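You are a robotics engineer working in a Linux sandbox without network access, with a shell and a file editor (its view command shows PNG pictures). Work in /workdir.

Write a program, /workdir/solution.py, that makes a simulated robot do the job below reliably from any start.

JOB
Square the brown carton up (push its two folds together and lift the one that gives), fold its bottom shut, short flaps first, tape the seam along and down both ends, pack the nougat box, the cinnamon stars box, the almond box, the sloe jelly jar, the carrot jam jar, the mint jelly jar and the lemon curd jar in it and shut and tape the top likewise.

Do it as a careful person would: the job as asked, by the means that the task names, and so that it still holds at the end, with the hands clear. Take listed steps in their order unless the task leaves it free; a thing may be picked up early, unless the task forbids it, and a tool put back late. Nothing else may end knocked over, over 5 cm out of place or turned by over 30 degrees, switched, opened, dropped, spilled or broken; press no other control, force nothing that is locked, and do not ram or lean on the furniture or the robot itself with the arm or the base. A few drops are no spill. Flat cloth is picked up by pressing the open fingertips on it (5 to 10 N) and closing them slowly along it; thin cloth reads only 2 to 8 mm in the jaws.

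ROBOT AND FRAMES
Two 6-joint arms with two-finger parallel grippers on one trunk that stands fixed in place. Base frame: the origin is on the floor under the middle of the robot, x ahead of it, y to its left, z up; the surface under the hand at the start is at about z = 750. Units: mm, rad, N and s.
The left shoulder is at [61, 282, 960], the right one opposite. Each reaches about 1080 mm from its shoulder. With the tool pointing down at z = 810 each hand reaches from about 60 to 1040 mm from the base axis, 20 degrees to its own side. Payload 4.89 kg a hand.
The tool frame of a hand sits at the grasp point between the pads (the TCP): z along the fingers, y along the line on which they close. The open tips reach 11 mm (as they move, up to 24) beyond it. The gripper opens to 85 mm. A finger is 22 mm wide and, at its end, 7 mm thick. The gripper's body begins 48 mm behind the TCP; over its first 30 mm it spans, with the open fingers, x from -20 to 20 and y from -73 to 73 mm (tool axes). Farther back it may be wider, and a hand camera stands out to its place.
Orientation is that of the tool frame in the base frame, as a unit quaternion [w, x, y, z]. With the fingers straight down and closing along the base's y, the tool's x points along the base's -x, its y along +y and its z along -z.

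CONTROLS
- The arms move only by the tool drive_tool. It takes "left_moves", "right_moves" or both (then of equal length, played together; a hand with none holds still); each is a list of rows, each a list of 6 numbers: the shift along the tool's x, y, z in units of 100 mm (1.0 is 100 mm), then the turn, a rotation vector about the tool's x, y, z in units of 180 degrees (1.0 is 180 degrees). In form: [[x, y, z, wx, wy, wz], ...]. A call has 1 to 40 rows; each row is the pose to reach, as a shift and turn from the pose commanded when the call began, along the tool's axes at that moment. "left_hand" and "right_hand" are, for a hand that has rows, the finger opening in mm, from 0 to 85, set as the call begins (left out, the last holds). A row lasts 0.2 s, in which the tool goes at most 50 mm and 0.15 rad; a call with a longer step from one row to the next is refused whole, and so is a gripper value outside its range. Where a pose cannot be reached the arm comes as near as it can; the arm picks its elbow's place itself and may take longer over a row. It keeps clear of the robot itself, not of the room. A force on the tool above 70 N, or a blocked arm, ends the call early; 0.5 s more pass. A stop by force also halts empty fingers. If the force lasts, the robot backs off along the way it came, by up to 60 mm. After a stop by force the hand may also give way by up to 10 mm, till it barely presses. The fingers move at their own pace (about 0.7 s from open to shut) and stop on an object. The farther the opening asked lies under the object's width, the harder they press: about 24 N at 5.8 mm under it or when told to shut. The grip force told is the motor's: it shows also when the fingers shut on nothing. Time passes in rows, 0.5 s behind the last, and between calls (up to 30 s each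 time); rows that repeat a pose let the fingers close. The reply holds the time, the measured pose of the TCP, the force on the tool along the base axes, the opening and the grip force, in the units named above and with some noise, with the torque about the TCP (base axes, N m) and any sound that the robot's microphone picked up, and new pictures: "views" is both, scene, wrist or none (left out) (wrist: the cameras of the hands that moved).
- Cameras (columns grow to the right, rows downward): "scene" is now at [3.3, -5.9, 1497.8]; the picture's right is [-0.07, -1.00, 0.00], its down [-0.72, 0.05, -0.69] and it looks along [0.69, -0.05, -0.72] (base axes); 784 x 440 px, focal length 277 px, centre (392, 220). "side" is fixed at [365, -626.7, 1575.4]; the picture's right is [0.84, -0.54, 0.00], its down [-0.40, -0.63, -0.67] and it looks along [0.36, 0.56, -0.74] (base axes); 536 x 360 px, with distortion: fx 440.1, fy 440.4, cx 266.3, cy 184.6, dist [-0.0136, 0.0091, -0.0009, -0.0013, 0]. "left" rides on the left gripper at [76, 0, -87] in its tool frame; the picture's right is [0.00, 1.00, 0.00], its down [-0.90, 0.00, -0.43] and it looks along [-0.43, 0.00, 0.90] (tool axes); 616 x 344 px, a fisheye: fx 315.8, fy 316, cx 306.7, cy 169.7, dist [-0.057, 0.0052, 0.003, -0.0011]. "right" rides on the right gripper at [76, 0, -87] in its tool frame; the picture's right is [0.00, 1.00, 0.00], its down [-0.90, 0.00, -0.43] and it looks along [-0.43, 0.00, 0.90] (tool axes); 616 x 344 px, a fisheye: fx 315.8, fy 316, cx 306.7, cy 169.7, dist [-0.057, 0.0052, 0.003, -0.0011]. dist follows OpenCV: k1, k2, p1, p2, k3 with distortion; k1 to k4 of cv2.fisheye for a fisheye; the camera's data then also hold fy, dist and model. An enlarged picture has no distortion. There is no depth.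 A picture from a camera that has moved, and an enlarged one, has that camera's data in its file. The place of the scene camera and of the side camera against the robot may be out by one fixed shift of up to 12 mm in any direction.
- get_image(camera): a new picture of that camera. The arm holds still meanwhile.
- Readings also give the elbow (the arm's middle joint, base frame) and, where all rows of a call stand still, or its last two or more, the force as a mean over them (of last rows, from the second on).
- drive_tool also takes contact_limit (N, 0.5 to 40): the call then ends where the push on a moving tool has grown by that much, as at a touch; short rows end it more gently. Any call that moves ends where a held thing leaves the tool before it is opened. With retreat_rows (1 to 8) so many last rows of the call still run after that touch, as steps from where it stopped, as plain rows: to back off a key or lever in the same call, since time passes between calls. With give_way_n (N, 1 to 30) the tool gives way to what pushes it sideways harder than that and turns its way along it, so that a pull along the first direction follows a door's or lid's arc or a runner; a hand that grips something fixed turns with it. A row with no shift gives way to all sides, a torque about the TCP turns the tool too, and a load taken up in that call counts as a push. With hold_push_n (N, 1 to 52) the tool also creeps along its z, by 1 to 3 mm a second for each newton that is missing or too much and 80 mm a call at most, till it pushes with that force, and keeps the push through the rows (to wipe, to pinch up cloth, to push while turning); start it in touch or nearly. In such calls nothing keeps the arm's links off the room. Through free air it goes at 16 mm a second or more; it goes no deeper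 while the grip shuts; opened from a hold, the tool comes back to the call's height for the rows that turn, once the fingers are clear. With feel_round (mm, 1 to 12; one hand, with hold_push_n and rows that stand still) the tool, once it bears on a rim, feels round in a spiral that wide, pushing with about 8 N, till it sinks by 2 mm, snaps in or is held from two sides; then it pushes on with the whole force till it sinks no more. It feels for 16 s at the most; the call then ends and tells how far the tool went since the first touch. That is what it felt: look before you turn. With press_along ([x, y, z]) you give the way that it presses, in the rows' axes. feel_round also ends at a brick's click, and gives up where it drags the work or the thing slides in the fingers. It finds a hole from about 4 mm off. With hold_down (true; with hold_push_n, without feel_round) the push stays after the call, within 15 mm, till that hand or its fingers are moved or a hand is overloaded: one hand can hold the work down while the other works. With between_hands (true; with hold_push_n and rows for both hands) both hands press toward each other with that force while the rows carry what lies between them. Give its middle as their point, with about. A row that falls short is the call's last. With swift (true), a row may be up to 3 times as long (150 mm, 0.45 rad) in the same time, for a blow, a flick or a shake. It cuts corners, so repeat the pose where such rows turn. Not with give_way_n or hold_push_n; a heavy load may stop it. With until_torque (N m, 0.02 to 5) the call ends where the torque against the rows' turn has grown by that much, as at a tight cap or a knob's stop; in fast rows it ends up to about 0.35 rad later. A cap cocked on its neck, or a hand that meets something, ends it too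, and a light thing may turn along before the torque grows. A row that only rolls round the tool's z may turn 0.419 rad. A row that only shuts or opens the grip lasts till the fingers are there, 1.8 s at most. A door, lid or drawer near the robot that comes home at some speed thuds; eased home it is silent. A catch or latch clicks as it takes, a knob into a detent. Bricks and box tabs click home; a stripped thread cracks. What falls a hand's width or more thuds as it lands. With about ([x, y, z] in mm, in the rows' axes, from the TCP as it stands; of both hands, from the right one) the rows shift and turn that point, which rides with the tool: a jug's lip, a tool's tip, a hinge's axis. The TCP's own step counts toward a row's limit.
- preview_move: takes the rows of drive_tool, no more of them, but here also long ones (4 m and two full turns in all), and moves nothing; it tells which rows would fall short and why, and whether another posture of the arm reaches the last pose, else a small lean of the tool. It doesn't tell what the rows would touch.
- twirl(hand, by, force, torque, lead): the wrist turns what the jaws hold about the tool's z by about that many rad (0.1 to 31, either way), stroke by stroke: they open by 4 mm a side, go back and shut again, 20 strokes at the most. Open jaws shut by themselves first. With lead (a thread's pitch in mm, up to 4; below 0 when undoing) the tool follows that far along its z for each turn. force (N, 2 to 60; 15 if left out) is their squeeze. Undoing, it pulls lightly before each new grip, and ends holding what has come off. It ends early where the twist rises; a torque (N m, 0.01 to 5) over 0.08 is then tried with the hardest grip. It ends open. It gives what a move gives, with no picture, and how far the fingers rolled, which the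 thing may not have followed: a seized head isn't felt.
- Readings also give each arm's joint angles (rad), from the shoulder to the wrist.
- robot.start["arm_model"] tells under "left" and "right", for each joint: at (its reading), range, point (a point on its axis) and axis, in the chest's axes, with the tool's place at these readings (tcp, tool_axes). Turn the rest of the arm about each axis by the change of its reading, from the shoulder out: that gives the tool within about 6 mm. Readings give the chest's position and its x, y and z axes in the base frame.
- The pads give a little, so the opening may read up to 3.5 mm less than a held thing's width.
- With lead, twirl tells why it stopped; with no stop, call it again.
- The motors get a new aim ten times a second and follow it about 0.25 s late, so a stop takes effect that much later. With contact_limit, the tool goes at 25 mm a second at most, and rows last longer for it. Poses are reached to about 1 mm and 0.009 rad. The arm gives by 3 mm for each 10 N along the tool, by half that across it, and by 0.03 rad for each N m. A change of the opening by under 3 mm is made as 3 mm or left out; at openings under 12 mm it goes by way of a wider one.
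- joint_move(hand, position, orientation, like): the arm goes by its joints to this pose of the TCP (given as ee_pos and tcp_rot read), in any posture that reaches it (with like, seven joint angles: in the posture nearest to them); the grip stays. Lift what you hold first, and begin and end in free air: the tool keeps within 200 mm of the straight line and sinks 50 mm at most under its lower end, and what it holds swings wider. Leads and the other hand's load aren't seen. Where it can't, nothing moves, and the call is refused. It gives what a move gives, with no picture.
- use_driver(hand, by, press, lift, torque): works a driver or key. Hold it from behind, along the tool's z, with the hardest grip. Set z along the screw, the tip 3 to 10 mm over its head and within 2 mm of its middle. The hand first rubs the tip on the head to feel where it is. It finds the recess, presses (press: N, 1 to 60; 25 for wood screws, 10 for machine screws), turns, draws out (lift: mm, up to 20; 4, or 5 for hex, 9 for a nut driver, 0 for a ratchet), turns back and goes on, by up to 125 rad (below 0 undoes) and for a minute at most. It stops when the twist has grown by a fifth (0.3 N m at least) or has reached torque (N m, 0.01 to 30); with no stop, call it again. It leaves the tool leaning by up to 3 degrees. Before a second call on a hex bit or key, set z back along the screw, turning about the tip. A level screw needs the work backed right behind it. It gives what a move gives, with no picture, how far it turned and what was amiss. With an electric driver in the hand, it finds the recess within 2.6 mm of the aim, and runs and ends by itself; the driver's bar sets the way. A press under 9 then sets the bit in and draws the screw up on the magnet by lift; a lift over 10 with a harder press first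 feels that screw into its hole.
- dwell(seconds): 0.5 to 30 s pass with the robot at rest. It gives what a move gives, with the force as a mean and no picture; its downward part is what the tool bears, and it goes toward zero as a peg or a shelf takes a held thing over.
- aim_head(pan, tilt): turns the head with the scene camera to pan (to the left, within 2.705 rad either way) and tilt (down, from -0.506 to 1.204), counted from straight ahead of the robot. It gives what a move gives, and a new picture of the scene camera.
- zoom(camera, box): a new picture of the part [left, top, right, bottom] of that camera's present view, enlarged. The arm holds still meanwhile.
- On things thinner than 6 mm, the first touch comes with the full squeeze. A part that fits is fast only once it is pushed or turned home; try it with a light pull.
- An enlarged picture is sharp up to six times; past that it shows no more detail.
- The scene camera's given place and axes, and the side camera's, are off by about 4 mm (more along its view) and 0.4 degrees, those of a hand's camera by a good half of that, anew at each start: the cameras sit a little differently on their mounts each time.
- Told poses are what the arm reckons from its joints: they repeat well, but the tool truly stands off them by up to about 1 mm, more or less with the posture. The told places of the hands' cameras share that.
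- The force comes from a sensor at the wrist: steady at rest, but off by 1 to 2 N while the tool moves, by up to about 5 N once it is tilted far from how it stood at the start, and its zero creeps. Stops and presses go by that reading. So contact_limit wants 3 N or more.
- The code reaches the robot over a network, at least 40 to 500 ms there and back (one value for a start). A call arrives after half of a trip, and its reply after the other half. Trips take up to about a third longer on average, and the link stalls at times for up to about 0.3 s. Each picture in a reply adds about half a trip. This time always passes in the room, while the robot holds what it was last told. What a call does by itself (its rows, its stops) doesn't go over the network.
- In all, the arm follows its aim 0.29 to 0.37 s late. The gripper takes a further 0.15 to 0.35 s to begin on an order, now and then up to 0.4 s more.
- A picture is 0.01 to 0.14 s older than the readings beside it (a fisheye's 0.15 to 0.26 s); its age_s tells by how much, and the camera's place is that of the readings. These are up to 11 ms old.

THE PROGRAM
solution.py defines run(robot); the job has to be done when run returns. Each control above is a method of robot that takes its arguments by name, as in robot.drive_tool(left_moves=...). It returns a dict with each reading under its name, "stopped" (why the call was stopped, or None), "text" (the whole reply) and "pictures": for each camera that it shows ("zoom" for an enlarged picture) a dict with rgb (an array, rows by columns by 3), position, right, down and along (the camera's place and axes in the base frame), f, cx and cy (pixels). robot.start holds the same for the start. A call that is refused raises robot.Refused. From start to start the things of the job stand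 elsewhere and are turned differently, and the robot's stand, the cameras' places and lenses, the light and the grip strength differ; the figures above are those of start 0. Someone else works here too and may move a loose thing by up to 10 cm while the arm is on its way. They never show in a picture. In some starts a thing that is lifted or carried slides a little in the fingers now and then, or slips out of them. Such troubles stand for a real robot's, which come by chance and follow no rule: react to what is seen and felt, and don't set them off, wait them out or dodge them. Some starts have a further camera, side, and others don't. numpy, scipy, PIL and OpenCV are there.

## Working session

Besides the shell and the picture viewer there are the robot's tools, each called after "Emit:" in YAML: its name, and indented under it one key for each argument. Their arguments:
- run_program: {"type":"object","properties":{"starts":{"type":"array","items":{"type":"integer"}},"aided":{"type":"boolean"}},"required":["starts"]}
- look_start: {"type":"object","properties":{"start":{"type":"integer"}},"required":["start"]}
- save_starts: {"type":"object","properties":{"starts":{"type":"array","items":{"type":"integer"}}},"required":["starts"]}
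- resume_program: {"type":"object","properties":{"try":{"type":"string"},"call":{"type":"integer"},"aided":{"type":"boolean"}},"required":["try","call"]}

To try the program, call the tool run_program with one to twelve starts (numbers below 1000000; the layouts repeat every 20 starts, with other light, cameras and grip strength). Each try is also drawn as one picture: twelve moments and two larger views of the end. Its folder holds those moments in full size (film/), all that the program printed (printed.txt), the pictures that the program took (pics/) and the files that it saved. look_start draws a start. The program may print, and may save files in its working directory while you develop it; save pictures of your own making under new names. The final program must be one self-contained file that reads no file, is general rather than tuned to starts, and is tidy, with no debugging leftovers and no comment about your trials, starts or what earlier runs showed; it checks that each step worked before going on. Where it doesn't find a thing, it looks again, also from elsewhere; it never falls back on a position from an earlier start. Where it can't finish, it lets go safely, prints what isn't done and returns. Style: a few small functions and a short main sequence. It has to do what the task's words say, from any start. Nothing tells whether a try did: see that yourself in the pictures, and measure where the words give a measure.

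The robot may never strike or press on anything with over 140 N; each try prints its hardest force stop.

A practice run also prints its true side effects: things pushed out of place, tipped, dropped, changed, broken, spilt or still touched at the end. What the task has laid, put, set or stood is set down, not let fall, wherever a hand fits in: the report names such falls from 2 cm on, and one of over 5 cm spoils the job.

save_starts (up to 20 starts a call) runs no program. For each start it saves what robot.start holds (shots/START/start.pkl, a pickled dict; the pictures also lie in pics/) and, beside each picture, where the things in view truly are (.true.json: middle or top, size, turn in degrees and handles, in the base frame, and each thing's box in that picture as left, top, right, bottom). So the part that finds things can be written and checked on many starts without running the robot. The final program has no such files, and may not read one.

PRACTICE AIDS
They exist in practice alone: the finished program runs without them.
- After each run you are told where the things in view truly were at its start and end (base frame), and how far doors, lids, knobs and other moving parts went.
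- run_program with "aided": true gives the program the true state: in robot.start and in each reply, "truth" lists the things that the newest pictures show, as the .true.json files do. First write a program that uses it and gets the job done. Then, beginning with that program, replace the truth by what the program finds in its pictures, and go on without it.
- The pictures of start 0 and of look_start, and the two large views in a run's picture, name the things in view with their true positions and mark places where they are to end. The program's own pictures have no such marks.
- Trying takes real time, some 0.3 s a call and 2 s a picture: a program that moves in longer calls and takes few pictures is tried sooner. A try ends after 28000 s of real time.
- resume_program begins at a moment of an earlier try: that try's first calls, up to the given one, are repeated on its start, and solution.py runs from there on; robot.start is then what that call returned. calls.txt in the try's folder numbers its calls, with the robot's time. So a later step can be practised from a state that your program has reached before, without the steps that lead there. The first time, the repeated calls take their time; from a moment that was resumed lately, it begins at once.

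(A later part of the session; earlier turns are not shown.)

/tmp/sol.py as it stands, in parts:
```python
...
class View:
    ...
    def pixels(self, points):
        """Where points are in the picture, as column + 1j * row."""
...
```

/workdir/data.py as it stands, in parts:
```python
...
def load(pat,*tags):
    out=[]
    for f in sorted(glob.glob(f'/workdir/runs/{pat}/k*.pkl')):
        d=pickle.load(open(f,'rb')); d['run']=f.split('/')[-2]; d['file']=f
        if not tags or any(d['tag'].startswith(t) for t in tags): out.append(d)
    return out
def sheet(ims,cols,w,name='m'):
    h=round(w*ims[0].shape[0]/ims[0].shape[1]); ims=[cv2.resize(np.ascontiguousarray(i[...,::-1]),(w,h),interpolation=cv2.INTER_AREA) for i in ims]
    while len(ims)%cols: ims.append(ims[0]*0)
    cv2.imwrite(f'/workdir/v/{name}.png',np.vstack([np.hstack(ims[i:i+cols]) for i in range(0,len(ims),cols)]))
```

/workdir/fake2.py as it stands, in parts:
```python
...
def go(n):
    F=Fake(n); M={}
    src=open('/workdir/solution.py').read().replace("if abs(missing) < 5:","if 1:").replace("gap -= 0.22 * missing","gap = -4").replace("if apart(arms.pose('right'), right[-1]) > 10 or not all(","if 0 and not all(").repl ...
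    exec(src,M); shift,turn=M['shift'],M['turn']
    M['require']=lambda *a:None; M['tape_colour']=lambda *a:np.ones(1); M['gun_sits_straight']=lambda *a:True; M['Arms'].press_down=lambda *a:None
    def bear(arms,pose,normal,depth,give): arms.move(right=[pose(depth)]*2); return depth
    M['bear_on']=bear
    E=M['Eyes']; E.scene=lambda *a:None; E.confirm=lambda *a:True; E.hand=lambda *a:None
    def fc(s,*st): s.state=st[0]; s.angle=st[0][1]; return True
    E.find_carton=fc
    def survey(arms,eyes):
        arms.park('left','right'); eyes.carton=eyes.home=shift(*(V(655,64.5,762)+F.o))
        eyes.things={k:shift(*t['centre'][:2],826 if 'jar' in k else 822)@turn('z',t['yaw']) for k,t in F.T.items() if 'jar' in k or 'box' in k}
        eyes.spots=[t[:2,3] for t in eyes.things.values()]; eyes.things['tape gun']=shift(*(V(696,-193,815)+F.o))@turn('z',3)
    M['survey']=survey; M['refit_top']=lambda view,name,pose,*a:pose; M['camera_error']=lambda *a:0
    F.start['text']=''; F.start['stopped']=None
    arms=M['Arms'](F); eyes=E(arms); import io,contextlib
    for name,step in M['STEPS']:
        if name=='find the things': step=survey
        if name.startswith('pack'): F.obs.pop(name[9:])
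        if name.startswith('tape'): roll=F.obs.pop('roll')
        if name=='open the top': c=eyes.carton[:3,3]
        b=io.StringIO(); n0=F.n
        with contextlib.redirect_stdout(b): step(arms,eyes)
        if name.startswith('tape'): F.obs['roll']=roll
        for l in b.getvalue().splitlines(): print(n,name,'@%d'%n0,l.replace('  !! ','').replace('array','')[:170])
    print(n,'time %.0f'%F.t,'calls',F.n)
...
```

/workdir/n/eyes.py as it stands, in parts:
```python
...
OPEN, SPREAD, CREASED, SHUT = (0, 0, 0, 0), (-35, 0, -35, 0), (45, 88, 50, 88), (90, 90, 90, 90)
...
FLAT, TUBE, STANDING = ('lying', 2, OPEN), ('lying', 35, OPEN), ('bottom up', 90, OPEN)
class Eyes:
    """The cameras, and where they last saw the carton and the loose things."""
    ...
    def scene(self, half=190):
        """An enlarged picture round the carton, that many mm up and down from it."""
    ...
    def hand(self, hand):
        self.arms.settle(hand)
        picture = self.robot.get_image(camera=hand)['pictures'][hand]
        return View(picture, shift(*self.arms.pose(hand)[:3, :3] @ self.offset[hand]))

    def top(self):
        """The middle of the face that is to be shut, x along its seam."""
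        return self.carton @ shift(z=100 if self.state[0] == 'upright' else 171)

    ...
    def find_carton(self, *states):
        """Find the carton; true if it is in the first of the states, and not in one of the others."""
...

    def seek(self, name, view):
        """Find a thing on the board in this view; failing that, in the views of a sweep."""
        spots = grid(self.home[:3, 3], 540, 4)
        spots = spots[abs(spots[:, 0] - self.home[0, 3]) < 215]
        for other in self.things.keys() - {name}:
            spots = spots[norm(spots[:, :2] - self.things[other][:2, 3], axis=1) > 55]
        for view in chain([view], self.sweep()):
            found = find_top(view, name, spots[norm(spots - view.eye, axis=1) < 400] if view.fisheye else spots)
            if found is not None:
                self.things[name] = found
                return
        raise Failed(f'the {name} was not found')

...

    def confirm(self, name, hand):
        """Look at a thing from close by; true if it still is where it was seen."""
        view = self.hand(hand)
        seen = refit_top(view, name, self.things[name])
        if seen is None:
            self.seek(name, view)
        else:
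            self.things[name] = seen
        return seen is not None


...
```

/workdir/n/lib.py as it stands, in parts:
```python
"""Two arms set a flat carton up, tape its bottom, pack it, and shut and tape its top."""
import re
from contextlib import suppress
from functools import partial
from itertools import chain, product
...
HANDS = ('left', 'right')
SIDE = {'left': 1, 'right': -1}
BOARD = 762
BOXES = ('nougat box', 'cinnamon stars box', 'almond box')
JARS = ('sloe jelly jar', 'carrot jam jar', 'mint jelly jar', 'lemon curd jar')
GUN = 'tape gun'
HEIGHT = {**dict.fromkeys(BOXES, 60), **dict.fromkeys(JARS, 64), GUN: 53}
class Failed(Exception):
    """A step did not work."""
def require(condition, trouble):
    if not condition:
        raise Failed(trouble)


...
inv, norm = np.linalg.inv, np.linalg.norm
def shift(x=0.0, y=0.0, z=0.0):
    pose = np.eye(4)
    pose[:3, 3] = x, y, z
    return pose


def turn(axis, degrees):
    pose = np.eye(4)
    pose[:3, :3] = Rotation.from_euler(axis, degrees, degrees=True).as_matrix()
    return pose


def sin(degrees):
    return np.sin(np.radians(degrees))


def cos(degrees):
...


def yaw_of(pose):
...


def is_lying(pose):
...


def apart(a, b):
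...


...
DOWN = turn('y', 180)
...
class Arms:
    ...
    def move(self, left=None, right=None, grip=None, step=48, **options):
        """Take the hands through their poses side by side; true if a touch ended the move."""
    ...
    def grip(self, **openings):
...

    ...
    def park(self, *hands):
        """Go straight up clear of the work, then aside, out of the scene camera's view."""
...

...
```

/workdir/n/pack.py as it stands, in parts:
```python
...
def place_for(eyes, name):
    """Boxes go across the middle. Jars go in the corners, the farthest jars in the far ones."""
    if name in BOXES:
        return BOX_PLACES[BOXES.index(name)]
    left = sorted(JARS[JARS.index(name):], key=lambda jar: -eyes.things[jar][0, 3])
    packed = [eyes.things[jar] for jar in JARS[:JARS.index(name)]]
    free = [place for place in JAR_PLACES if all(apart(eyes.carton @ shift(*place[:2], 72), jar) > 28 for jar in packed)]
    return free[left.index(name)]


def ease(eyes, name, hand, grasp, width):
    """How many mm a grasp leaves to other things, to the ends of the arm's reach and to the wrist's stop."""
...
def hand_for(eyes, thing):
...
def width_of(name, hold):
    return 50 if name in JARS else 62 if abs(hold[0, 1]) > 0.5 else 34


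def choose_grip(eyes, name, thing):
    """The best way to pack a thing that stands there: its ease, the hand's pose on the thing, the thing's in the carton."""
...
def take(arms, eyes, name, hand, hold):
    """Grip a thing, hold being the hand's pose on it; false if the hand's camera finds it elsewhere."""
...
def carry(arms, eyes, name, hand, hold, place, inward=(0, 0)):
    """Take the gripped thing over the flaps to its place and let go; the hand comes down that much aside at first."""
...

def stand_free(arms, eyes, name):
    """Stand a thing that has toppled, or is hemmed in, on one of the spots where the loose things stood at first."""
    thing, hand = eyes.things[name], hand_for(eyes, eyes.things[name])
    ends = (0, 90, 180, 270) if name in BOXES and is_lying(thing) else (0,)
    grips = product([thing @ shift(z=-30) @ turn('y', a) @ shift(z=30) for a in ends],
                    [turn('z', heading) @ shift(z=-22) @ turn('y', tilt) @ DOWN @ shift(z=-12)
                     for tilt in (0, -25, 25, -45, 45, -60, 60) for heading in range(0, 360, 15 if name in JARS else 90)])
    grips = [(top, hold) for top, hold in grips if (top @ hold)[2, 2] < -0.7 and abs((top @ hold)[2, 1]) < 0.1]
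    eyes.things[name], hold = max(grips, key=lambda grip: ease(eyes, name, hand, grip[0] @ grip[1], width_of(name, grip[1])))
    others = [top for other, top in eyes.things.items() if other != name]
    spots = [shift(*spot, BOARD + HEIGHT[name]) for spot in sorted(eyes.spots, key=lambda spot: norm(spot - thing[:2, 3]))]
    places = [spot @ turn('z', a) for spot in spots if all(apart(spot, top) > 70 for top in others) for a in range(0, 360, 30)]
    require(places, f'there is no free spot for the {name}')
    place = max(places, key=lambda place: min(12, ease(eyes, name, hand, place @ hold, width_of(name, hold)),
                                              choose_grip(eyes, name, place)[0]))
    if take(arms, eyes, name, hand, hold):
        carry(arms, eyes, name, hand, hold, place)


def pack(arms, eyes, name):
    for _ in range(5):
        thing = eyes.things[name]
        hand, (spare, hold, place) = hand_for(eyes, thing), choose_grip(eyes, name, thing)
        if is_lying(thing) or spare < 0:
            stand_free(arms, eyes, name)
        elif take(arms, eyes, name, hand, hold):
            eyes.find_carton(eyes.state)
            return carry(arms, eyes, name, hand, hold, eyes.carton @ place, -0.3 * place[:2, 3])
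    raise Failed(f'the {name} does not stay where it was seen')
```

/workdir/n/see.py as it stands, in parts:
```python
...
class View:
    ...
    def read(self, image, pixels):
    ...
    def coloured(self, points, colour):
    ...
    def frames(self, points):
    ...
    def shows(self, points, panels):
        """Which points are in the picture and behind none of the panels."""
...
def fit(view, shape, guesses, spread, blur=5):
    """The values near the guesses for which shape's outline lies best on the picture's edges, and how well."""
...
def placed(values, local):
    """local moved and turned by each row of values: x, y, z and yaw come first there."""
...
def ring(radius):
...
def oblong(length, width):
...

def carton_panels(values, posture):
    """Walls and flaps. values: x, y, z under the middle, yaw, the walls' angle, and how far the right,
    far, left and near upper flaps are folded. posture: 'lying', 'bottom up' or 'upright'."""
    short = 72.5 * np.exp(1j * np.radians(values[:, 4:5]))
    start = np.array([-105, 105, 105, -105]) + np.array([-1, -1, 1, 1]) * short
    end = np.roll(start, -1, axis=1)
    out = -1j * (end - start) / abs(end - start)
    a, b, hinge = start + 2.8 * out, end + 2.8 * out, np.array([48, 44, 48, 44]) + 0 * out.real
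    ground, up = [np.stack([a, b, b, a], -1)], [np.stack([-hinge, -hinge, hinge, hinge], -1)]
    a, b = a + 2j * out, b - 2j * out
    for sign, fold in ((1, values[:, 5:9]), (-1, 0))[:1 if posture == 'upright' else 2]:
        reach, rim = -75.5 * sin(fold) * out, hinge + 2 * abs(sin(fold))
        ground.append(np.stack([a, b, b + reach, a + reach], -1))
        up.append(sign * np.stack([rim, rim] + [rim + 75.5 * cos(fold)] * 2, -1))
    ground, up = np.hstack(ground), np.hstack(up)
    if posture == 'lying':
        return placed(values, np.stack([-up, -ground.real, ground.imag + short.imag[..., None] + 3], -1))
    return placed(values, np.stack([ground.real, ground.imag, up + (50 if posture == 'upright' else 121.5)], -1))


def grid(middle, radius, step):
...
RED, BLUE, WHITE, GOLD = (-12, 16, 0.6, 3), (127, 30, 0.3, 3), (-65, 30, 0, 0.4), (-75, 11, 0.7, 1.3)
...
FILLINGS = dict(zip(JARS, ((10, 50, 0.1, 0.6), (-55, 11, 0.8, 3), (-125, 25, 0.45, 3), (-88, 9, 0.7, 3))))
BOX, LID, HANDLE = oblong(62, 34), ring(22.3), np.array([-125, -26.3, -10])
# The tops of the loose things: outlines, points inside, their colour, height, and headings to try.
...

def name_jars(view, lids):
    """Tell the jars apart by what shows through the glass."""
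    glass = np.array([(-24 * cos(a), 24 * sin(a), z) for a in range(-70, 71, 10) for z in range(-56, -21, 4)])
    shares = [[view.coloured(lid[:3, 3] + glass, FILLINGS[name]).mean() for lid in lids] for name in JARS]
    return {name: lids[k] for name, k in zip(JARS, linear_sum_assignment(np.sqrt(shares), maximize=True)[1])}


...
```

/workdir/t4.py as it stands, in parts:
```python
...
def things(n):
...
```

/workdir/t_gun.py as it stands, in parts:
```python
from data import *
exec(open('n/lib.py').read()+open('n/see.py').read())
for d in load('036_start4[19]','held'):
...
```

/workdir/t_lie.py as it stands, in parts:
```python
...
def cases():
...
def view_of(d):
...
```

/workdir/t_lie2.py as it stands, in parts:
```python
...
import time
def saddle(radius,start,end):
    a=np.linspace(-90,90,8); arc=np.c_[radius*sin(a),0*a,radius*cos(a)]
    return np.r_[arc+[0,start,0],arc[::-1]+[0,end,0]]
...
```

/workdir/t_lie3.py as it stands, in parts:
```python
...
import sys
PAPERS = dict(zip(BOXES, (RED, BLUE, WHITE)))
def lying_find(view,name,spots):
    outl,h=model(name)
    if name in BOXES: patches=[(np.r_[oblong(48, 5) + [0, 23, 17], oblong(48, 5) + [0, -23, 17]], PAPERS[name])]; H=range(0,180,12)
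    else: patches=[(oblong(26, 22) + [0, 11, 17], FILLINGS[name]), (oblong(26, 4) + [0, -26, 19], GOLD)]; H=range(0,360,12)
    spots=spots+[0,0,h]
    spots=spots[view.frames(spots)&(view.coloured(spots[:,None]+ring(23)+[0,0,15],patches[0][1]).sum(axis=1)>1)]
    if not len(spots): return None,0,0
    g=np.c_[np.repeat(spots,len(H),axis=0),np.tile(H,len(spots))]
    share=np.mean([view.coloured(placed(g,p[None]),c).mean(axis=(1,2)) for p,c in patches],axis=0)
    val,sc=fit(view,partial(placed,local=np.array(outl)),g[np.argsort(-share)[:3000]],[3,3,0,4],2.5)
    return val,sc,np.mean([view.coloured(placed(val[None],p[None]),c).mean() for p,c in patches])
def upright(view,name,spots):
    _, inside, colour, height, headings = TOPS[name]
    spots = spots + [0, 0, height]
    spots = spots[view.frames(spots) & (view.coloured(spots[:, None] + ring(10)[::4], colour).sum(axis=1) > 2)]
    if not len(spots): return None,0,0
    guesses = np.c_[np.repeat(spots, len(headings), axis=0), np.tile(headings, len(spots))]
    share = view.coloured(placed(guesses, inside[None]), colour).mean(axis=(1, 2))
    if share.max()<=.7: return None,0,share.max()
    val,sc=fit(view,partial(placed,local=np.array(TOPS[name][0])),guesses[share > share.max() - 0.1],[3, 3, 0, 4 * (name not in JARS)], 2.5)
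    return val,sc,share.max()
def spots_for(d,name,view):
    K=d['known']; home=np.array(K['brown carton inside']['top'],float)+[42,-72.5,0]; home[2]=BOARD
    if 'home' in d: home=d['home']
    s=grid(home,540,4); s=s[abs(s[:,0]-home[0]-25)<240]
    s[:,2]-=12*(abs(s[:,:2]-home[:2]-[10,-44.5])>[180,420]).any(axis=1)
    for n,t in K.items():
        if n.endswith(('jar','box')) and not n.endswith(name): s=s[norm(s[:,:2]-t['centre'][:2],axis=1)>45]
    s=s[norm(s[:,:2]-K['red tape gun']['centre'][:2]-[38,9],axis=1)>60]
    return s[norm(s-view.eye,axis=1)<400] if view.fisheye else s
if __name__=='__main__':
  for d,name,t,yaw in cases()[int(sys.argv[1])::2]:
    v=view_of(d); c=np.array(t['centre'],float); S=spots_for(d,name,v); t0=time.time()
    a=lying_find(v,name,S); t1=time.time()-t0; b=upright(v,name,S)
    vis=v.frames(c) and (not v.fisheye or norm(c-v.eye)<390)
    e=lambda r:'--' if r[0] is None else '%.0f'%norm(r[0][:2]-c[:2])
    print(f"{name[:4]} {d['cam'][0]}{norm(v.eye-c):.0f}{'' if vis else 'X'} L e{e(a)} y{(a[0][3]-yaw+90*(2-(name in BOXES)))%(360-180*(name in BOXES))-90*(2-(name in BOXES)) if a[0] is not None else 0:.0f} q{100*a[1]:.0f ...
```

```bash
cd /workdir && mkdir -p old5 && cp n/*.py old5/ && python3 - <<'EOF'
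import re
s=open('n/see.py').read()
a=s.index("BOX, LID, HANDLE ="); b=s.index("def name_jars")
new='''PAPERS = dict(zip(BOXES, (RED, BLUE, WHITE)))
# A thing seen from above: outlines, coloured patches, the pose of its top, the headings to try,
# and how well the colours and the outlines have to fit.
Model = namedtuple('Model', 'outlines patches top headings share score')


def standing(name):
    up = np.array([0, 0, HEIGHT[name]])
    if name == GUN:
        handle = up + [-125, -26.3, -10]
        return Model([ring(55) + up, ring(38) + up, oblong(132, 21) + handle],
                     [(np.r_[ring(28) + up, oblong(100, 6) + handle], RED)], shift(*up), range(0, 360, 3), 0.7, 0.32)
    if name in JARS:
        return Model([ring(22.3) + up], [(ring(15.6) + up, GOLD)], shift(*up), [0], 0.7, 0.32)
    return Model([oblong(62, 34) + up], [(np.r_[oblong(48, 26), oblong(22, 12)] + up, PAPERS[name])], shift(*up),
                 range(0, 180, 12), 0.7, 0.35 if PAPERS[name] is WHITE else 0.32)


def lying(name):
    if name in JARS:
        return Model([saddle(22.5, -43, -32) + [0, 0, 25], saddle(21.5, -19, 18) + [0, 0, 25]],
                     [(oblong(26, 22) + [0, 0, 42], FILLINGS[name]), (oblong(26, 4) + [0, -37, 44], GOLD)],
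                     shift(0, -43, 25) @ turn('x', 90), range(0, 360, 12), 0.3, 0.22)
    return Model([oblong(62, 60) + [0, 0, 34], oblong(50, 33) + [0, 0, 34]],
                 [(np.r_[oblong(48, 5) + [0, 23, 34], oblong(48, 5) + [0, -23, 34]], PAPERS[name])],
                 shift(0, -30, 17) @ turn('x', 90), range(0, 180, 12), 0.7, 0.3)


def fit_thing(view, model, guesses, depth=0):
    """The pose of a thing's top, and by how much its outlines fit better than they have to."""
    shape = partial(placed, local=np.array(model.outlines))
    values, score = fit(view, shape, guesses, [3, 3, depth, 4 * (len(model.headings) > 1)], 2.5)
    enough = model.score if view.fisheye or model.patches[0][1] is WHITE else 0.25
    return shift(*values[:3]) @ turn('z', values[3]) @ model.top, score - enough


def refit_thing(view, name, top, within=12, depth=0):
    """A thing close to where it was seen before, or None; its colour may be lost in a glare."""
    model = lying(name) if is_lying(top) else standing(name)
    foot = top @ inv(model.top)
    spots = np.r_[foot[None, :3, 3], grid(foot[:3, 3], within, 3)]
    seen, margin = fit_thing(view, model, np.c_[spots, [yaw_of(foot)] * len(spots)], depth)
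    return seen if margin > 0 and apart(seen, top) < within + depth + 4 else None


def find_thing(view, model, spots):
    """Like fit_thing, for a thing on any of the spots."""
    def guess(spots, headings):
        guesses = np.c_[np.repeat(spots, len(headings), axis=0), np.tile(headings, len(spots))]
        return guesses, np.mean([view.coloured(placed(guesses, points[None]), colour).mean(axis=(1, 2))
                                 for points, colour in model.patches], axis=0)

    spots = spots[view.frames(spots + [0, 0, model.top[2, 3]])]
    if len(spots):
        spots = spots[guess(spots, [0])[1] > 0.4 * model.share]
    if len(spots):
        guesses, shares = guess(spots, model.headings)
        if shares.max() > model.share:
            return fit_thing(view, model, guesses[shares > shares.max() - 0.1])
    return None, -1


'''
s=s[:a]+new+s[b:]
if 'def saddle' not in s:
    s=s.replace("def carton_panels(", '''def saddle(radius, start, end):
    """The upper half of a cylinder that lies along y."""
    angles = np.linspace(-90, 90, 8)
    arc = radius * np.c_[sin(angles), 0 * angles, cos(angles)]
    return np.r_[arc + [0, start, 0], arc[::-1] + [0, end, 0]]


def carton_panels(''')
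open('n/see.py','w').write(s)

s=open('n/lib.py').read()
s=s.replace("import re\nfrom contextlib","import re\nfrom collections import namedtuple\nfrom contextlib")
open('n/lib.py','w').write(s)

s=open('n/eyes.py').read()
a=s.index("    def seek("); b=s.index("    def confirm(")
s=s[:a]+'''    def in_carton(self, points):
        inside = (abs((points - self.carton[:3, 3]) @ self.carton[:3, :2]) < [105, 72]).all(axis=-1)
        return inside & (self.state[0] == 'upright')

    def free_spots(self, name, view):
        """Where in this view a thing could be: on the board, on the table round it or, seen from above, in the carton."""
        middle = self.home[:3, 3] + [10, -44.5, 0]
        spots = grid(middle, 560, 4)
        spots = spots[(abs(spots[:, 0] - middle[0]) < 230) & (self.in_carton(spots) == self.in_carton(view.eye))]
        spots[:, 2] += 8 * self.in_carton(spots) - 12 * (abs(spots - middle)[:, :2] > [180, 420]).any(axis=1)
        for other in self.things.keys() - {name}:
            spots = spots[norm(spots[:, :2] - self.things[other][:2, 3], axis=1) > (55 if name in JARS else 42)]
        return spots[norm(spots - view.eye, axis=1) < 420] if view.fisheye else spots

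    def seek(self, name, view):
        """Find a thing in this view; failing that, in the views of a sweep."""
        for view in chain([view], self.sweep()):
            models = [standing(name), lying(name)] if view.fisheye and name != GUN else [standing(name)]
            spots = self.free_spots(name, view)
            found, margin = max((find_thing(view, model, spots) for model in models), key=lambda result: result[1])
            if margin > 0:
                self.things[name] = found
                return
        raise Failed(f'the {name} was not found')

    def sweep(self):
        self.arms.park(*HANDS)
        yield self.scene(330)
        for x, y in ((-20, 300), (130, 300), (130, 160), (-20, 160), (-170, 160), (-170, 300)):
            self.arms.move(*(shift(self.home[0, 3] + x, self.home[1, 3] - 44 + y * SIDE[hand], 1020) @ DOWN for hand in HANDS))
            yield from map(self.hand, HANDS)
        self.arms.park('right')
        self.arms.move(shift(*self.carton[:2, 3], 1000) @ turn('y', 25) @ DOWN @ shift(-76))
        yield self.hand('left')

'''+s[b:]
s=s.replace('refit_top','refit_thing')
open('n/eyes.py','w').write(s)
EOF
grep -n "refit_top\|find_top\|fit_top\|TOPS\|HANDLE\|LID\b\|BOX\b" n/{lib,see,eyes,open,shut,pack,main}.py; cat fake2.py | head -60
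```

```text
"kinematic dry run of the whole job with perfect eyes"
import sys,runpy
G=runpy.run_path('/workdir/fake.py'); globals().update({k:v for k,v in G.items() if not k.startswith('__')})
def go(n):
    F=Fake(n); M={}
    src=open('/workdir/solution.py').read().replace("if abs(missing) < 5:","if 1:").replace("gap -= 0.22 * missing","gap = -4").replace("if apart(arms.pose('right'), right[-1]) > 10 or not all(","if 0 and not all(").replace("    if not is_taped(arms, eyes):","    if 1:")
    exec(src,M); shift,turn=M['shift'],M['turn']
    M['require']=lambda *a:None; M['tape_colour']=lambda *a:np.ones(1); M['gun_sits_straight']=lambda *a:True; M['Arms'].press_down=lambda *a:None
    def bear(arms,pose,normal,depth,give): arms.move(right=[pose(depth)]*2); return depth
    M['bear_on']=bear
    E=M['Eyes']; E.scene=lambda *a:None; E.confirm=lambda *a:True; E.hand=lambda *a:None
    def fc(s,*st): s.state=st[0]; s.angle=st[0][1]; return True
    E.find_carton=fc
    def survey(arms,eyes):
        arms.park('left','right'); eyes.carton=eyes.home=shift(*(V(655,64.5,762)+F.o))
        eyes.things={k:shift(*t['centre'][:2],826 if 'jar' in k else 822)@turn('z',t['yaw']) for k,t in F.T.items() if 'jar' in k or 'box' in k}
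        eyes.spots=[t[:2,3] for t in eyes.things.values()]; eyes.things['tape gun']=shift(*(V(696,-193,815)+F.o))@turn('z',3)
    M['survey']=survey; M['refit_top']=lambda view,name,pose,*a:pose; M['camera_error']=lambda *a:0
    F.start['text']=''; F.start['stopped']=None
    arms=M['Arms'](F); eyes=E(arms); import io,contextlib
    for name,step in M['STEPS']:
        if name=='find the things': step=survey
        if name.startswith('pack'): F.obs.pop(name[9:])
        if name.startswith('tape'): roll=F.obs.pop('roll')
        if name=='open the top': c=eyes.carton[:3,3]
        b=io.StringIO(); n0=F.n
        with contextlib.redirect_stdout(b): step(arms,eyes)
        if name.startswith('tape'): F.obs['roll']=roll
        for l in b.getvalue().splitlines(): print(n,name,'@%d'%n0,l.replace('  !! ','').replace('array','')[:170])
    print(n,'time %.0f'%F.t,'calls',F.n)
for n in sys.argv[1:]: go(int(n))
```

```bash
cd /workdir && sed -i 's/shift(\*self.carton\[:2, 3\], 1000)/shift(*self.carton[:2, 3], 1020)/' n/eyes.py && python3 - <<'EOF'
s=open('n/pack.py').read()
s=s.replace("return 50 if name in JARS else 62 if abs(hold[0, 1]) > 0.5 else 34","return 50 if name in JARS else 34 if abs(hold[1, 1]) > 0.5 else 62")
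a=s.index("def stand_free")
s=s[:a]+'''def stand_free(arms, eyes, name):
    """Stand a thing that has toppled, or is hemmed in, on one of the spots where the loose things stood at first."""
    thing, hand = eyes.things[name], hand_for(eyes, eyes.things[name])
    ends = [shift(z=-30) @ turn('y', a) @ shift(z=30) for a in ((0, 90, 180, 270) if name in BOXES and is_lying(thing) else (0,))]
    holds = [turn('z', heading) @ shift(z=-22) @ turn('y', tilt) @ DOWN @ shift(z=-12)
             for tilt in (0, -25, 25, -45, 45, -60, 60) for heading in range(0, 360, 15 if name in JARS else 90)]
    grips = [(end, hold) for end, hold in product(ends, holds) for grasp in [thing @ end @ hold]
             if grasp[2, 2] < -0.7 and abs(grasp[2, 1]) < 0.1]
    end, hold = max(grips, key=lambda grip: ease(eyes, name, hand, thing @ grip[0] @ grip[1], width_of(name, grip[1])))
    others = [top for other, top in eyes.things.items() if other != name]
    spots = [shift(*spot, BOARD + HEIGHT[name]) for spot in sorted(eyes.spots, key=lambda spot: norm(spot - thing[:2, 3]))]
    places = [spot @ turn('z', a) for spot in spots if all(apart(spot, top) > 62 for top in others) for a in range(0, 360, 30)]
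    require(places, f'there is no free spot for the {name}')
    place = max(places, key=lambda place: min(12, ease(eyes, name, hand, place @ hold, width_of(name, hold)),
                                              choose_grip(eyes, name, place)[0]))
    if take(arms, eyes, name, hand, end @ hold):
        carry(arms, eyes, name, hand, hold, place)


def pack(arms, eyes, name):
    for _ in range(5):
        thing = eyes.things[name]
        if eyes.in_carton(thing[:3, 3]):
            return
        hand, (spare, hold, place) = hand_for(eyes, thing), choose_grip(eyes, name, thing)
        if is_lying(thing) or spare < 0:
            stand_free(arms, eyes, name)
        elif take(arms, eyes, name, hand, hold):
            eyes.find_carton(eyes.state)
            return carry(arms, eyes, name, hand, hold, eyes.carton @ place, -0.3 * place[:2, 3])
    raise Failed(f'the {name} does not stay where it was seen')
'''
s=s.replace("    return free[left.index(name)]\n","    require(len(free) >= len(left), f'there is no room left for the {name}')\n    return free[left.index(name)]\n")
open('n/pack.py','w').write(s)
EOF
./mk.sh lib.py see.py eyes.py open.py shut.py pack.py main.py
cat > t_lie4.py <<'EOF'
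from t_lie import *
import sys,time
def eyes_for(d,home=None):
    K=d['known']; E=Eyes.__new__(Eyes)
    if home is None: home=np.array(K['brown carton inside']['top'],float)+[42,-72.5,0]; E.state=FLAT; E.carton=shift(*home[:2],BOARD)
    else: E.state=('upright',90,OPEN); E.carton=shift(max(home[0]-50,530),max(home[1]-20,0),BOARD)
    E.home=shift(*home[:2],BOARD)
    E.things={k:shift(*[t for n,t in K.items() if n.endswith(k)][0]['centre']) for k in BOXES+JARS+(GUN,)}; E.things[GUN]=E.things[GUN]@shift(38,9)
    return E
def both(E,name,v):
    S=E.free_spots(name,v); t0=time.time()
    return find_thing(v,standing(name),S),(find_thing(v,lying(name),S) if v.fisheye else (None,-1)),time.time()-t0
if __name__=='__main__':
  for d,name,t,yaw in cases()[int(sys.argv[1])::2]:
    v=view_of(d); c=np.array(t['centre'],float)
    if not v.fisheye: continue
    U,L,dt=both(eyes_for(d),name,v)
    vis=v.frames(c) and norm(c-v.eye)<410
    e=lambda r:'--' if r[1]<=-1 else '%.0f'%norm((r[0]@shift(z=-31))[:2,3]-c[:2])
    y=0 if L[0] is None else (yaw_of(L[0])-yaw+90*(2-(name in BOXES)))%(360-180*(name in BOXES))-90*(2-(name in BOXES))
    pick='-' if max(U[1],L[1])<=0 else 'U' if U[1]>L[1] else 'L'
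    ok='ok' if pick=='L' and float(e(L))<6 and abs(y)<8 else 'none' if pick=='-' else 'BAD'
    print(f"{ok} {name[:4]} {norm(v.eye-c):.0f}{'' if vis else 'X'} L e{e(L)} y{y:.0f} m{100*L[1]:.0f} U e{e(U)} m{100*U[1]:.0f} {dt:.1f}s")
EOF
(python3 t_lie4.py 0 >/tmp/a & python3 t_lie4.py 1 >/tmp/b; wait); cat /tmp/a /tmp/b | cut -d' ' -f1 | sort | uniq -c;  cat /tmp/a /tmp/b | grep -v '^ok' | grep -v 'X L e-- y0 m-100 U e--'| sort; cat /tmp/a /tmp/b | grep ^ok | awk '{print $2,$3,$7,$10,$11}' | sort | paste - - - -
```

```text
      7 BAD
     21 none
     52 ok
BAD carr 177 L e17 y-0 m13 U e-- m-100 0.4s
BAD lemo 427X L e35 y8 m2 U e-- m-100 0.1s
BAD lemo 428X L e35 y9 m2 U e-- m-100 0.1s
BAD lemo 792X L e594 y180 m7 U e640 m-13 0.2s
BAD lemo 794X L e601 y-180 m7 U e630 m-22 0.2s
BAD noug 179 L e1 y-0 m12 U e80 m16 0.3s
BAD noug 182 L e1 y-0 m10 U e87 m19 0.3s
none carr 174 L e299 y8 m-8 U e221 m-16 0.5s
none carr 230 L e213 y-69 m-4 U e191 m-18 0.3s
none carr 236 L e190 y151 m-7 U e169 m-18 0.3s
none carr 239 L e150 y-177 m-7 U e133 m-16 0.5s
none carr 365X L e144 y-72 m-11 U e-- m-100 0.1s
none carr 397X L e255 y-144 m-11 U e-- m-100 0.1s
none lemo 449X L e116 y-130 m-12 U e-- m-100 0.1s
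none lemo 450X L e106 y-152 m-10 U e-- m-100 0.1s
none lemo 557X L e271 y-161 m-6 U e466 m-18 0.2s
none lemo 558X L e342 y-52 m-7 U e465 m-18 0.2s
none lemo 707X L e544 y-2 m-4 U e-- m-100 0.1s
none lemo 708X L e544 y-6 m-3 U e-- m-100 0.1s
none lemo 721X L e478 y-104 m-4 U e-- m-100 0.2s
none lemo 722X L e479 y-104 m-4 U e-- m-100 0.2s
none mint 371X L e184 y-17 m-2 U e-- m-100 0.1s
none mint 418X L e194 y118 m-8 U e-- m-100 0.1s
none noug 180 L e148 y-80 m-10 U e110 m-5 0.5s
none sloe 366X L e176 y1 m-13 U e-- m-100 0.1s
none sloe 386 L e6 y4 m-3 U e-- m-100 0.1s
carr 169 m11 m-100 0.3s	carr 170 m10 m-9 0.3s	carr 253 m6 m-17 0.5s	carr 359 m12 m-16 0.2s
carr 376 m8 m-100 0.1s	cinn 172 m11 m-100 0.2s	cinn 175 m14 m-100 0.2s	cinn 218 m18 m-100 0.2s
cinn 246 m15 m-100 0.2s	cinn 246 m17 m-100 0.2s	cinn 259 m10 m-100 0.2s	cinn 370 m19 m-100 0.1s
cinn 397 m20 m-100 0.1s	cinn 400 m19 m-100 0.1s	lemo 167 m17 m-19 0.3s	lemo 171 m12 m-100 0.3s
lemo 248 m21 m-100 0.2s	lemo 249 m19 m-23 0.3s	lemo 282 m11 m-20 0.3s	lemo 284 m9 m-21 0.3s
lemo 366 m11 m-100 0.1s	lemo 390 m8 m-100 0.2s	mint 168 m14 m-100 0.3s	mint 171 m7 m-100 0.2s
mint 173 m6 m-100 0.3s	mint 173 m8 m-9 0.4s	mint 247 m13 m-100 0.2s	mint 248 m16 m-100 0.2s
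mint 252 m13 m-100 0.2s	mint 252 m13 m-23 0.4s	mint 365 m3 m-100 0.2s	mint 383 m9 m-100 0.1s
noug 170 m14 m-6 0.4s	noug 172 m11 m-100 0.2s	noug 178 m12 m0 0.4s	noug 237 m15 m13 0.4s
noug 238 m16 m11 0.4s	noug 245 m14 m6 0.4s	noug 252 m17 m-6 0.4s	noug 254 m15 m-6 0.4s
noug 254 m17 m-4 0.4s	noug 377 m22 m-6 0.2s	noug 387 m19 m-100 0.2s	noug 390 m18 m-100 0.1s
noug 390 m19 m2 0.2s	sloe 168 m10 m-100 0.2s	sloe 172 m11 m-14 0.4s	sloe 173 m5 m-21 0.3s
sloe 230 m2 m-12 0.3s	sloe 237 m6 m-18 0.4s	sloe 265 m10 m-1 0.4s	sloe 368 m7 m-100 0.1s
```

```bash
cd /workdir && python3 - <<'EOF'
s=open('n/eyes.py').read()
s=s.replace('''        for other in self.things.keys() - {name}:
            spots = spots[norm(spots[:, :2] - self.things[other][:2, 3], axis=1) > (55 if name in JARS else 42)]
        return spots[norm(spots - view.eye, axis=1) < 420] if view.fisheye else spots
''','''        for other in self.things.keys() - {name}:
            spots = spots[norm(spots[:, :2] - self.things[other][:2, 3], axis=1) > (55 if name in JARS else 42)]
        carton = carton_panels(np.array([(*self.carton[:3, 3], yaw_of(self.carton), self.angle, *self.state[2])]), self.state[0])
        return spots[view.shows(spots + [0, 0, 55], carton[0]) & (norm(spots - view.eye, axis=1) < (420 if view.fisheye else 2000))]
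''')
open('n/eyes.py','w').write(s)
s=open('n/see.py').read()
s=s.replace('''    spots = spots[view.frames(spots + [0, 0, model.top[2, 3]])]
    if len(spots):
        spots = spots[guess''','''    if len(spots):
        spots = spots[guess''')
open('n/see.py','w').write(s)
EOF
./mk.sh lib.py see.py eyes.py open.py shut.py pack.py main.py
cat > t_lie4.py <<'EOF'
from t_lie import *
import sys,time
HOMES={}
def eyes_for(d):
    K=d['known']; E=Eyes.__new__(Eyes)
    if d['run'] not in HOMES: HOMES[d['run']]=np.array(pickle.load(open(sorted(glob.glob(f"runs/{d['run']}/k*.pkl"))[0],'rb'))['known']['brown carton inside']['top'],float)+[42,-72.5,0]
    home=HOMES[d['run']]
    if not d['tag'].startswith('pack'): E.state=FLAT; E.carton=shift(*home[:2],BOARD+60); E.angle=2
    else: E.state=('upright',90,SPREAD); E.carton=shift(max(home[0]-50,530),max(home[1]-20,0),BOARD); E.angle=90
    E.home=shift(*home[:2],BOARD)
    E.things={k:shift(*[t for n,t in K.items() if n.endswith(k)][0]['centre']) for k in BOXES+JARS+(GUN,)}; E.things[GUN]=E.things[GUN]@shift(38,9)
    return E
def both(E,name,v):
    S=E.free_spots(name,v); t0=time.time()
    return find_thing(v,standing(name),S),(find_thing(v,lying(name),S) if v.fisheye else (None,-1)),time.time()-t0
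if __name__=='__main__':
  for d,name,t,yaw in cases()[int(sys.argv[1])::2]:
    v=view_of(d); c=np.array(t['centre'],float)
    if not v.fisheye: continue
    U,L,dt=both(eyes_for(d),name,v)
    vis=v.frames(c) and norm(c-v.eye)<410
    e=lambda r:'--' if r[1]<=-1 else '%.0f'%norm((r[0]@shift(z=-31))[:2,3]-c[:2])
    y=0 if L[0] is None else (yaw_of(L[0])-yaw+90*(2-(name in BOXES)))%(360-180*(name in BOXES))-90*(2-(name in BOXES))
    pick='-' if max(U[1],L[1])<=0 else 'U' if U[1]>L[1] else 'L'
    ok='ok' if pick=='L' and float(e(L))<6 and abs(y)<8 else 'none' if pick=='-' else 'BAD'
    print(f"{ok} {name[:4]} {norm(v.eye-c):.0f}{'' if vis else 'X'} L e{e(L)} y{y:.0f} m{100*L[1]:.0f} U e{e(U)} m{100*U[1]:.0f} {d['file'][-20:]}")
EOF
cat > t_lie5.py <<'EOF'
from t_lie4 import *
D=[d for d in load('039_*','pack') if d['cam']!='zoom']
for d in D[int(sys.argv[1])::2]:
    v=view_of(d); E=eyes_for(d); order=BOXES+JARS
    for name in order[order.index(d['tag'][9:]):]:
        t=[v for n,v in d['known'].items() if n.endswith(name)][0]; c=np.array(t['centre'],float)
        U,L,dt=both(E,name,v)
        e=lambda r:'--' if r[1]<=-1 else '%.0f'%norm((r[0]@shift(z=-31))[:2,3]-c[:2])
        vis=v.frames(c+[0,0,30]) and norm(c-v.eye)<400
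        pick='-' if max(U[1],L[1])<=0 else 'U' if U[1]>L[1] else 'L'
        ok='ok' if pick=='U' and float(e(U))<6 else ('none' if vis else 'unseen') if pick=='-' else 'BAD'
        print(f"{ok} {name[:4]}{'*' if d['tag'].endswith(name) else ''} {norm(v.eye-c):.0f}{'' if vis else 'X'} L e{e(L)} m{100*L[1]:.0f} U e{e(U)} m{100*U[1]:.0f} {d['file'][-20:]}")
EOF
(python3 t_lie4.py 0 >/tmp/a & python3 t_lie4.py 1 >/tmp/b; wait); cat /tmp/a /tmp/b | cut -d' ' -f1 | sort | uniq -c;  cat /tmp/a /tmp/b | grep -v '^ok' | grep -v '^none.*X L'| sort
(python3 t_lie5.py 0 >/tmp/c & python3 t_lie5.py 1 >/tmp/d; wait); cat /tmp/c /tmp/d | cut -d' ' -f1 | sort | uniq -c;  cat /tmp/c /tmp/d | grep '^BAD\|^none.....\*' | sort | head -50; echo; cat /tmp/c /tmp/d | grep '^ok' | grep -v 'L e[0-9-]* m-' | cut -d' ' -f2-9 | sort | paste - - -
```

```text
      7 BAD
     21 none
     52 ok
BAD carr 177 L e17 y-0 m13 U e-- m-100 044_start50/k126.pkl
BAD lemo 427X L e35 y8 m2 U e-- m-100 035_start49/k202.pkl
BAD lemo 428X L e35 y9 m2 U e-- m-100 035_start49/k179.pkl
BAD lemo 792X L e594 y180 m7 U e640 m-13 035_start49/k199.pkl
BAD lemo 794X L e601 y-180 m7 U e630 m-22 035_start49/k176.pkl
BAD noug 179 L e1 y-0 m12 U e80 m16 044_start44/k040.pkl
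BAD noug 182 L e1 y-0 m10 U e87 m19 044_start23/k038.pkl
none carr 174 L e299 y8 m-8 U e221 m-16 044_start29/k143.pkl
none carr 230 L e213 y-69 m-4 U e191 m-18 044_start73/k066.pkl
none carr 236 L e190 y151 m-7 U e169 m-18 044_start50/k118.pkl
none carr 239 L e150 y-177 m-7 U e133 m-16 044_start29/k135.pkl
none noug 180 L e148 y-80 m-10 U e110 m-5 044_start50/k038.pkl
none sloe 386 L e6 y4 m-3 U e-- m-100 044_start29/k108.pkl
     20 BAD
     29 none
    105 ok
    160 unseen
BAD almo 212 L e264 m-4 U e238 m7 039_start85/k112.pkl
BAD almo 245 L e424 m-0 U e17 m1 039_start75/k102.pkl
BAD carr 434X L e494 m2 U e465 m-11 039_start75/k102.pkl
BAD carr 649X L e548 m1 U e620 m-22 039_start49/k115.pkl
BAD carr 777X L e862 m1 U e796 m-19 039_start42/k113.pkl
BAD lemo 204 L e30 m-10 U e6 m16 039_start71/k138.pkl
BAD lemo 396 L e32 m1 U e53 m-13 039_start75/k147.pkl
BAD lemo 660X L e552 m0 U e711 m-11 039_start75/k102.pkl
BAD lemo 664X L e738 m3 U e702 m-19 039_start42/k113.pkl
BAD lemo 671X L e435 m4 U e-- m-100 039_start61/k127.pkl
BAD lemo 747X L e903 m2 U e-- m-100 039_start52/k102.pkl
BAD mint 214 L e6 m-7 U e7 m6 039_start45/k146.pkl
BAD mint 214 L e6 m-9 U e7 m6 039_start85/k147.pkl
BAD mint 646X L e644 m0 U e705 m-11 039_start75/k102.pkl
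BAD mint 694X L e769 m3 U e726 m-19 039_start42/k113.pkl
BAD mint 703X L e854 m2 U e-- m-100 039_start52/k102.pkl
BAD mint 746X L e502 m4 U e-- m-100 039_start61/k127.pkl
BAD sloe 647X L e431 m4 U e-- m-100 039_start61/k127.pkl
BAD sloe 697X L e628 m0 U e754 m-11 039_start75/k102.pkl
BAD sloe 777X L e934 m2 U e-- m-100 039_start52/k102.pkl
none almo* 184 L e232 m-12 U e239 m-3 039_start42/k125.pkl
none almo* 188 L e9 m-13 U e228 m-2 039_start85/k123.pkl
none carr* 178 L e46 m-8 U e202 m-9 039_start75/k147.pkl
none lemo* 179 L e28 m-10 U e2 m-0 039_start75/k169.pkl
none mint* 213 L e10 m-7 U e-- m-100 039_start65/k160.pkl
none noug* 199 L e196 m-11 U e1 m-2 039_start52/k102.pkl
none sloe* 203 L e216 m-9 U e-- m-100 039_start49/k152.pkl
```

```bash
cd /workdir && python3 - <<'EOF'
s=open('n/see.py').read()
a=s.index("def find_thing"); b=s.index("def name_jars")
s=s[:a]+'''def find_thing(view, model, spots):
    """Like fit_thing, for a thing on any of the spots."""
    def guess(spots, headings):
        guesses = np.c_[np.repeat(spots, len(headings), axis=0), np.tile(headings, len(spots))]
        return guesses, [view.coloured(placed(guesses, points[None]), colour).mean(axis=(1, 2)) for points, colour in model.patches]

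    if len(spots):
        spots = spots[guess(spots, [0])[1][0] > 0.4 * model.share]
    if len(spots):
        guesses, shares = guess(spots, model.headings)
        shares = np.min(shares, axis=0).reshape(len(spots), -1)
        likely = shares > np.maximum(model.share, shares.max(axis=1, keepdims=True) - 0.1)
        if likely.any():
            return fit_thing(view, model, guesses[likely.ravel()])
    return None, -1


'''+s[b:]
open('n/see.py','w').write(s)
EOF
./mk.sh lib.py see.py eyes.py open.py shut.py pack.py main.py
cat > t_both.sh <<'EOF'
(python3 t_lie4.py 0 >/tmp/a & python3 t_lie4.py 1 >/tmp/b; wait); cat /tmp/a /tmp/b | cut -d' ' -f1 | sort | uniq -c;  cat /tmp/a /tmp/b | grep -v '^ok' | grep -v '^none.*X L'| sort
(python3 t_lie5.py 0 >/tmp/c & python3 t_lie5.py 1 >/tmp/d; wait); cat /tmp/c /tmp/d | cut -d' ' -f1 | sort | uniq -c;  cat /tmp/c /tmp/d | grep '^BAD\|^none.....\*' | sort | head -50; echo; cat /tmp/c /tmp/d | grep '^ok' | grep -v 'L e[0-9-]* m-' | cut -d' ' -f2-9 | sort | paste - - -
EOF
bash t_both.sh
```

```text
      4 BAD
     19 none
     57 ok
BAD carr 177 L e17 y-0 m13 U e-- m-100 044_start50/k126.pkl
BAD lemo 427X L e10 y-2 m11 U e-- m-100 035_start49/k202.pkl
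BAD lemo 428X L e35 y8 m2 U e-- m-100 035_start49/k179.pkl
BAD noug 179 L e1 y-0 m12 U e80 m16 044_start44/k040.pkl
none noug 180 L e283 y77 m-3 U e110 m-5 044_start50/k038.pkl
none sloe 386 L e6 y4 m-3 U e-- m-100 044_start29/k108.pkl
     17 BAD
     29 none
    101 ok
    167 unseen
BAD almo 211 L e111 m-13 U e15 m7 039_start45/k112.pkl
BAD almo 212 L e264 m-4 U e238 m7 039_start85/k112.pkl
BAD almo 237X L e286 m-10 U e276 m7 039_start71/k102.pkl
BAD almo 245 L e435 m-3 U e418 m5 039_start75/k102.pkl
BAD almo 348 L e26 m-9 U e103 m5 039_start65/k104.pkl
BAD almo* 184 L e275 m-5 U e220 m3 039_start42/k125.pkl
BAD carr 202 L e28 m10 U e-- m-100 039_start56/k138.pkl
BAD carr 434X L e494 m2 U e465 m-11 039_start75/k102.pkl
BAD carr 639X L e805 m2 U e829 m-11 039_start52/k133.pkl
BAD carr 648X L e801 m1 U e-- m-100 039_start49/k140.pkl
BAD carr 649X L e545 m1 U e515 m-19 039_start49/k115.pkl
BAD carr 762X L e825 m0 U e-- m-100 039_start61/k104.pkl
BAD carr 777X L e849 m1 U e796 m-19 039_start42/k113.pkl
BAD lemo 204 L e27 m-6 U e6 m16 039_start71/k138.pkl
BAD lemo 396 L e32 m1 U e53 m-13 039_start75/k147.pkl
BAD mint 214 L e7 m-7 U e7 m6 039_start85/k147.pkl
BAD mint 214 L e7 m-9 U e7 m6 039_start45/k146.pkl
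none almo* 188 L e261 m-10 U e130 m-5 039_start85/k123.pkl
none almo* 189 L e8 m-7 U e130 m-4 039_start65/k126.pkl
none carr* 178 L e35 m-4 U e200 m-13 039_start75/k147.pkl
none lemo* 179 L e16 m-10 U e2 m-0 039_start75/k169.pkl
none mint* 213 L e8 m-10 U e-- m-100 039_start65/k160.pkl
none noug* 199 L e195 m-10 U e1 m-2 039_start52/k102.pkl
none sloe* 203 L e221 m-12 U e-- m-100 039_start49/k152.pkl

lemo 244 L e274 m1 U e4 m5		
```

```bash
cd /workdir && cat > t_show.py <<'EOF'
from t_lie4 import *
ims=[]
for a in sys.argv[1:]:
    f,short=a.split(':'); d=pickle.load(open('runs/'+f+'.pkl','rb')); d['run']=f.split('/')[0]
    name=[n for n in BOXES+JARS if n.startswith(short)][0]; v=view_of(d); U,L,_=both(eyes_for(d),name,v)
    im=np.ascontiguousarray(d['pic']['rgb']).copy()
    for r,m,col in ((U,standing(name),(0,255,255)),(L,lying(name),(255,0,255))):
        if r[0] is None: continue
        foot=r[0]@inv(m.top)
        for poly in placed(np.array([[*foot[:3,3],yaw_of(foot)]]),np.array(m.outlines))[0]:
            px=v.pixels(poly); cv2.polylines(im,[np.c_[px.real,px.imag].round().astype(np.int32)],True,col,1)
    t=[x for n,x in d['known'].items() if n.endswith(name)][0]
    tint=v.tint(np.array(t['centre'])+[0,0,31]+ring(10)).mean()
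    cv2.putText(im,'%s U%.0f L%.0f h%.0f d%.2f'%(short,100*U[1],100*L[1],np.angle(tint,deg=True),abs(tint)),(4,24),0,.8,(255,0,255),2); ims.append(im)
sheet(ims,3,520)
EOF
python3 t_show.py 039_start45/k112:almo 039_start85/k112:almo 039_start71/k102:almo 039_start75/k102:almo 039_start42/k125:almo 039_start85/k123:almo 039_start65/k126:almo 039_start56/k138:carr 039_start52/k133:carr 039_start75/k147:carr 039_start65/k160:mint 039_start49/k152:sloe
```

```text
(no output)
```

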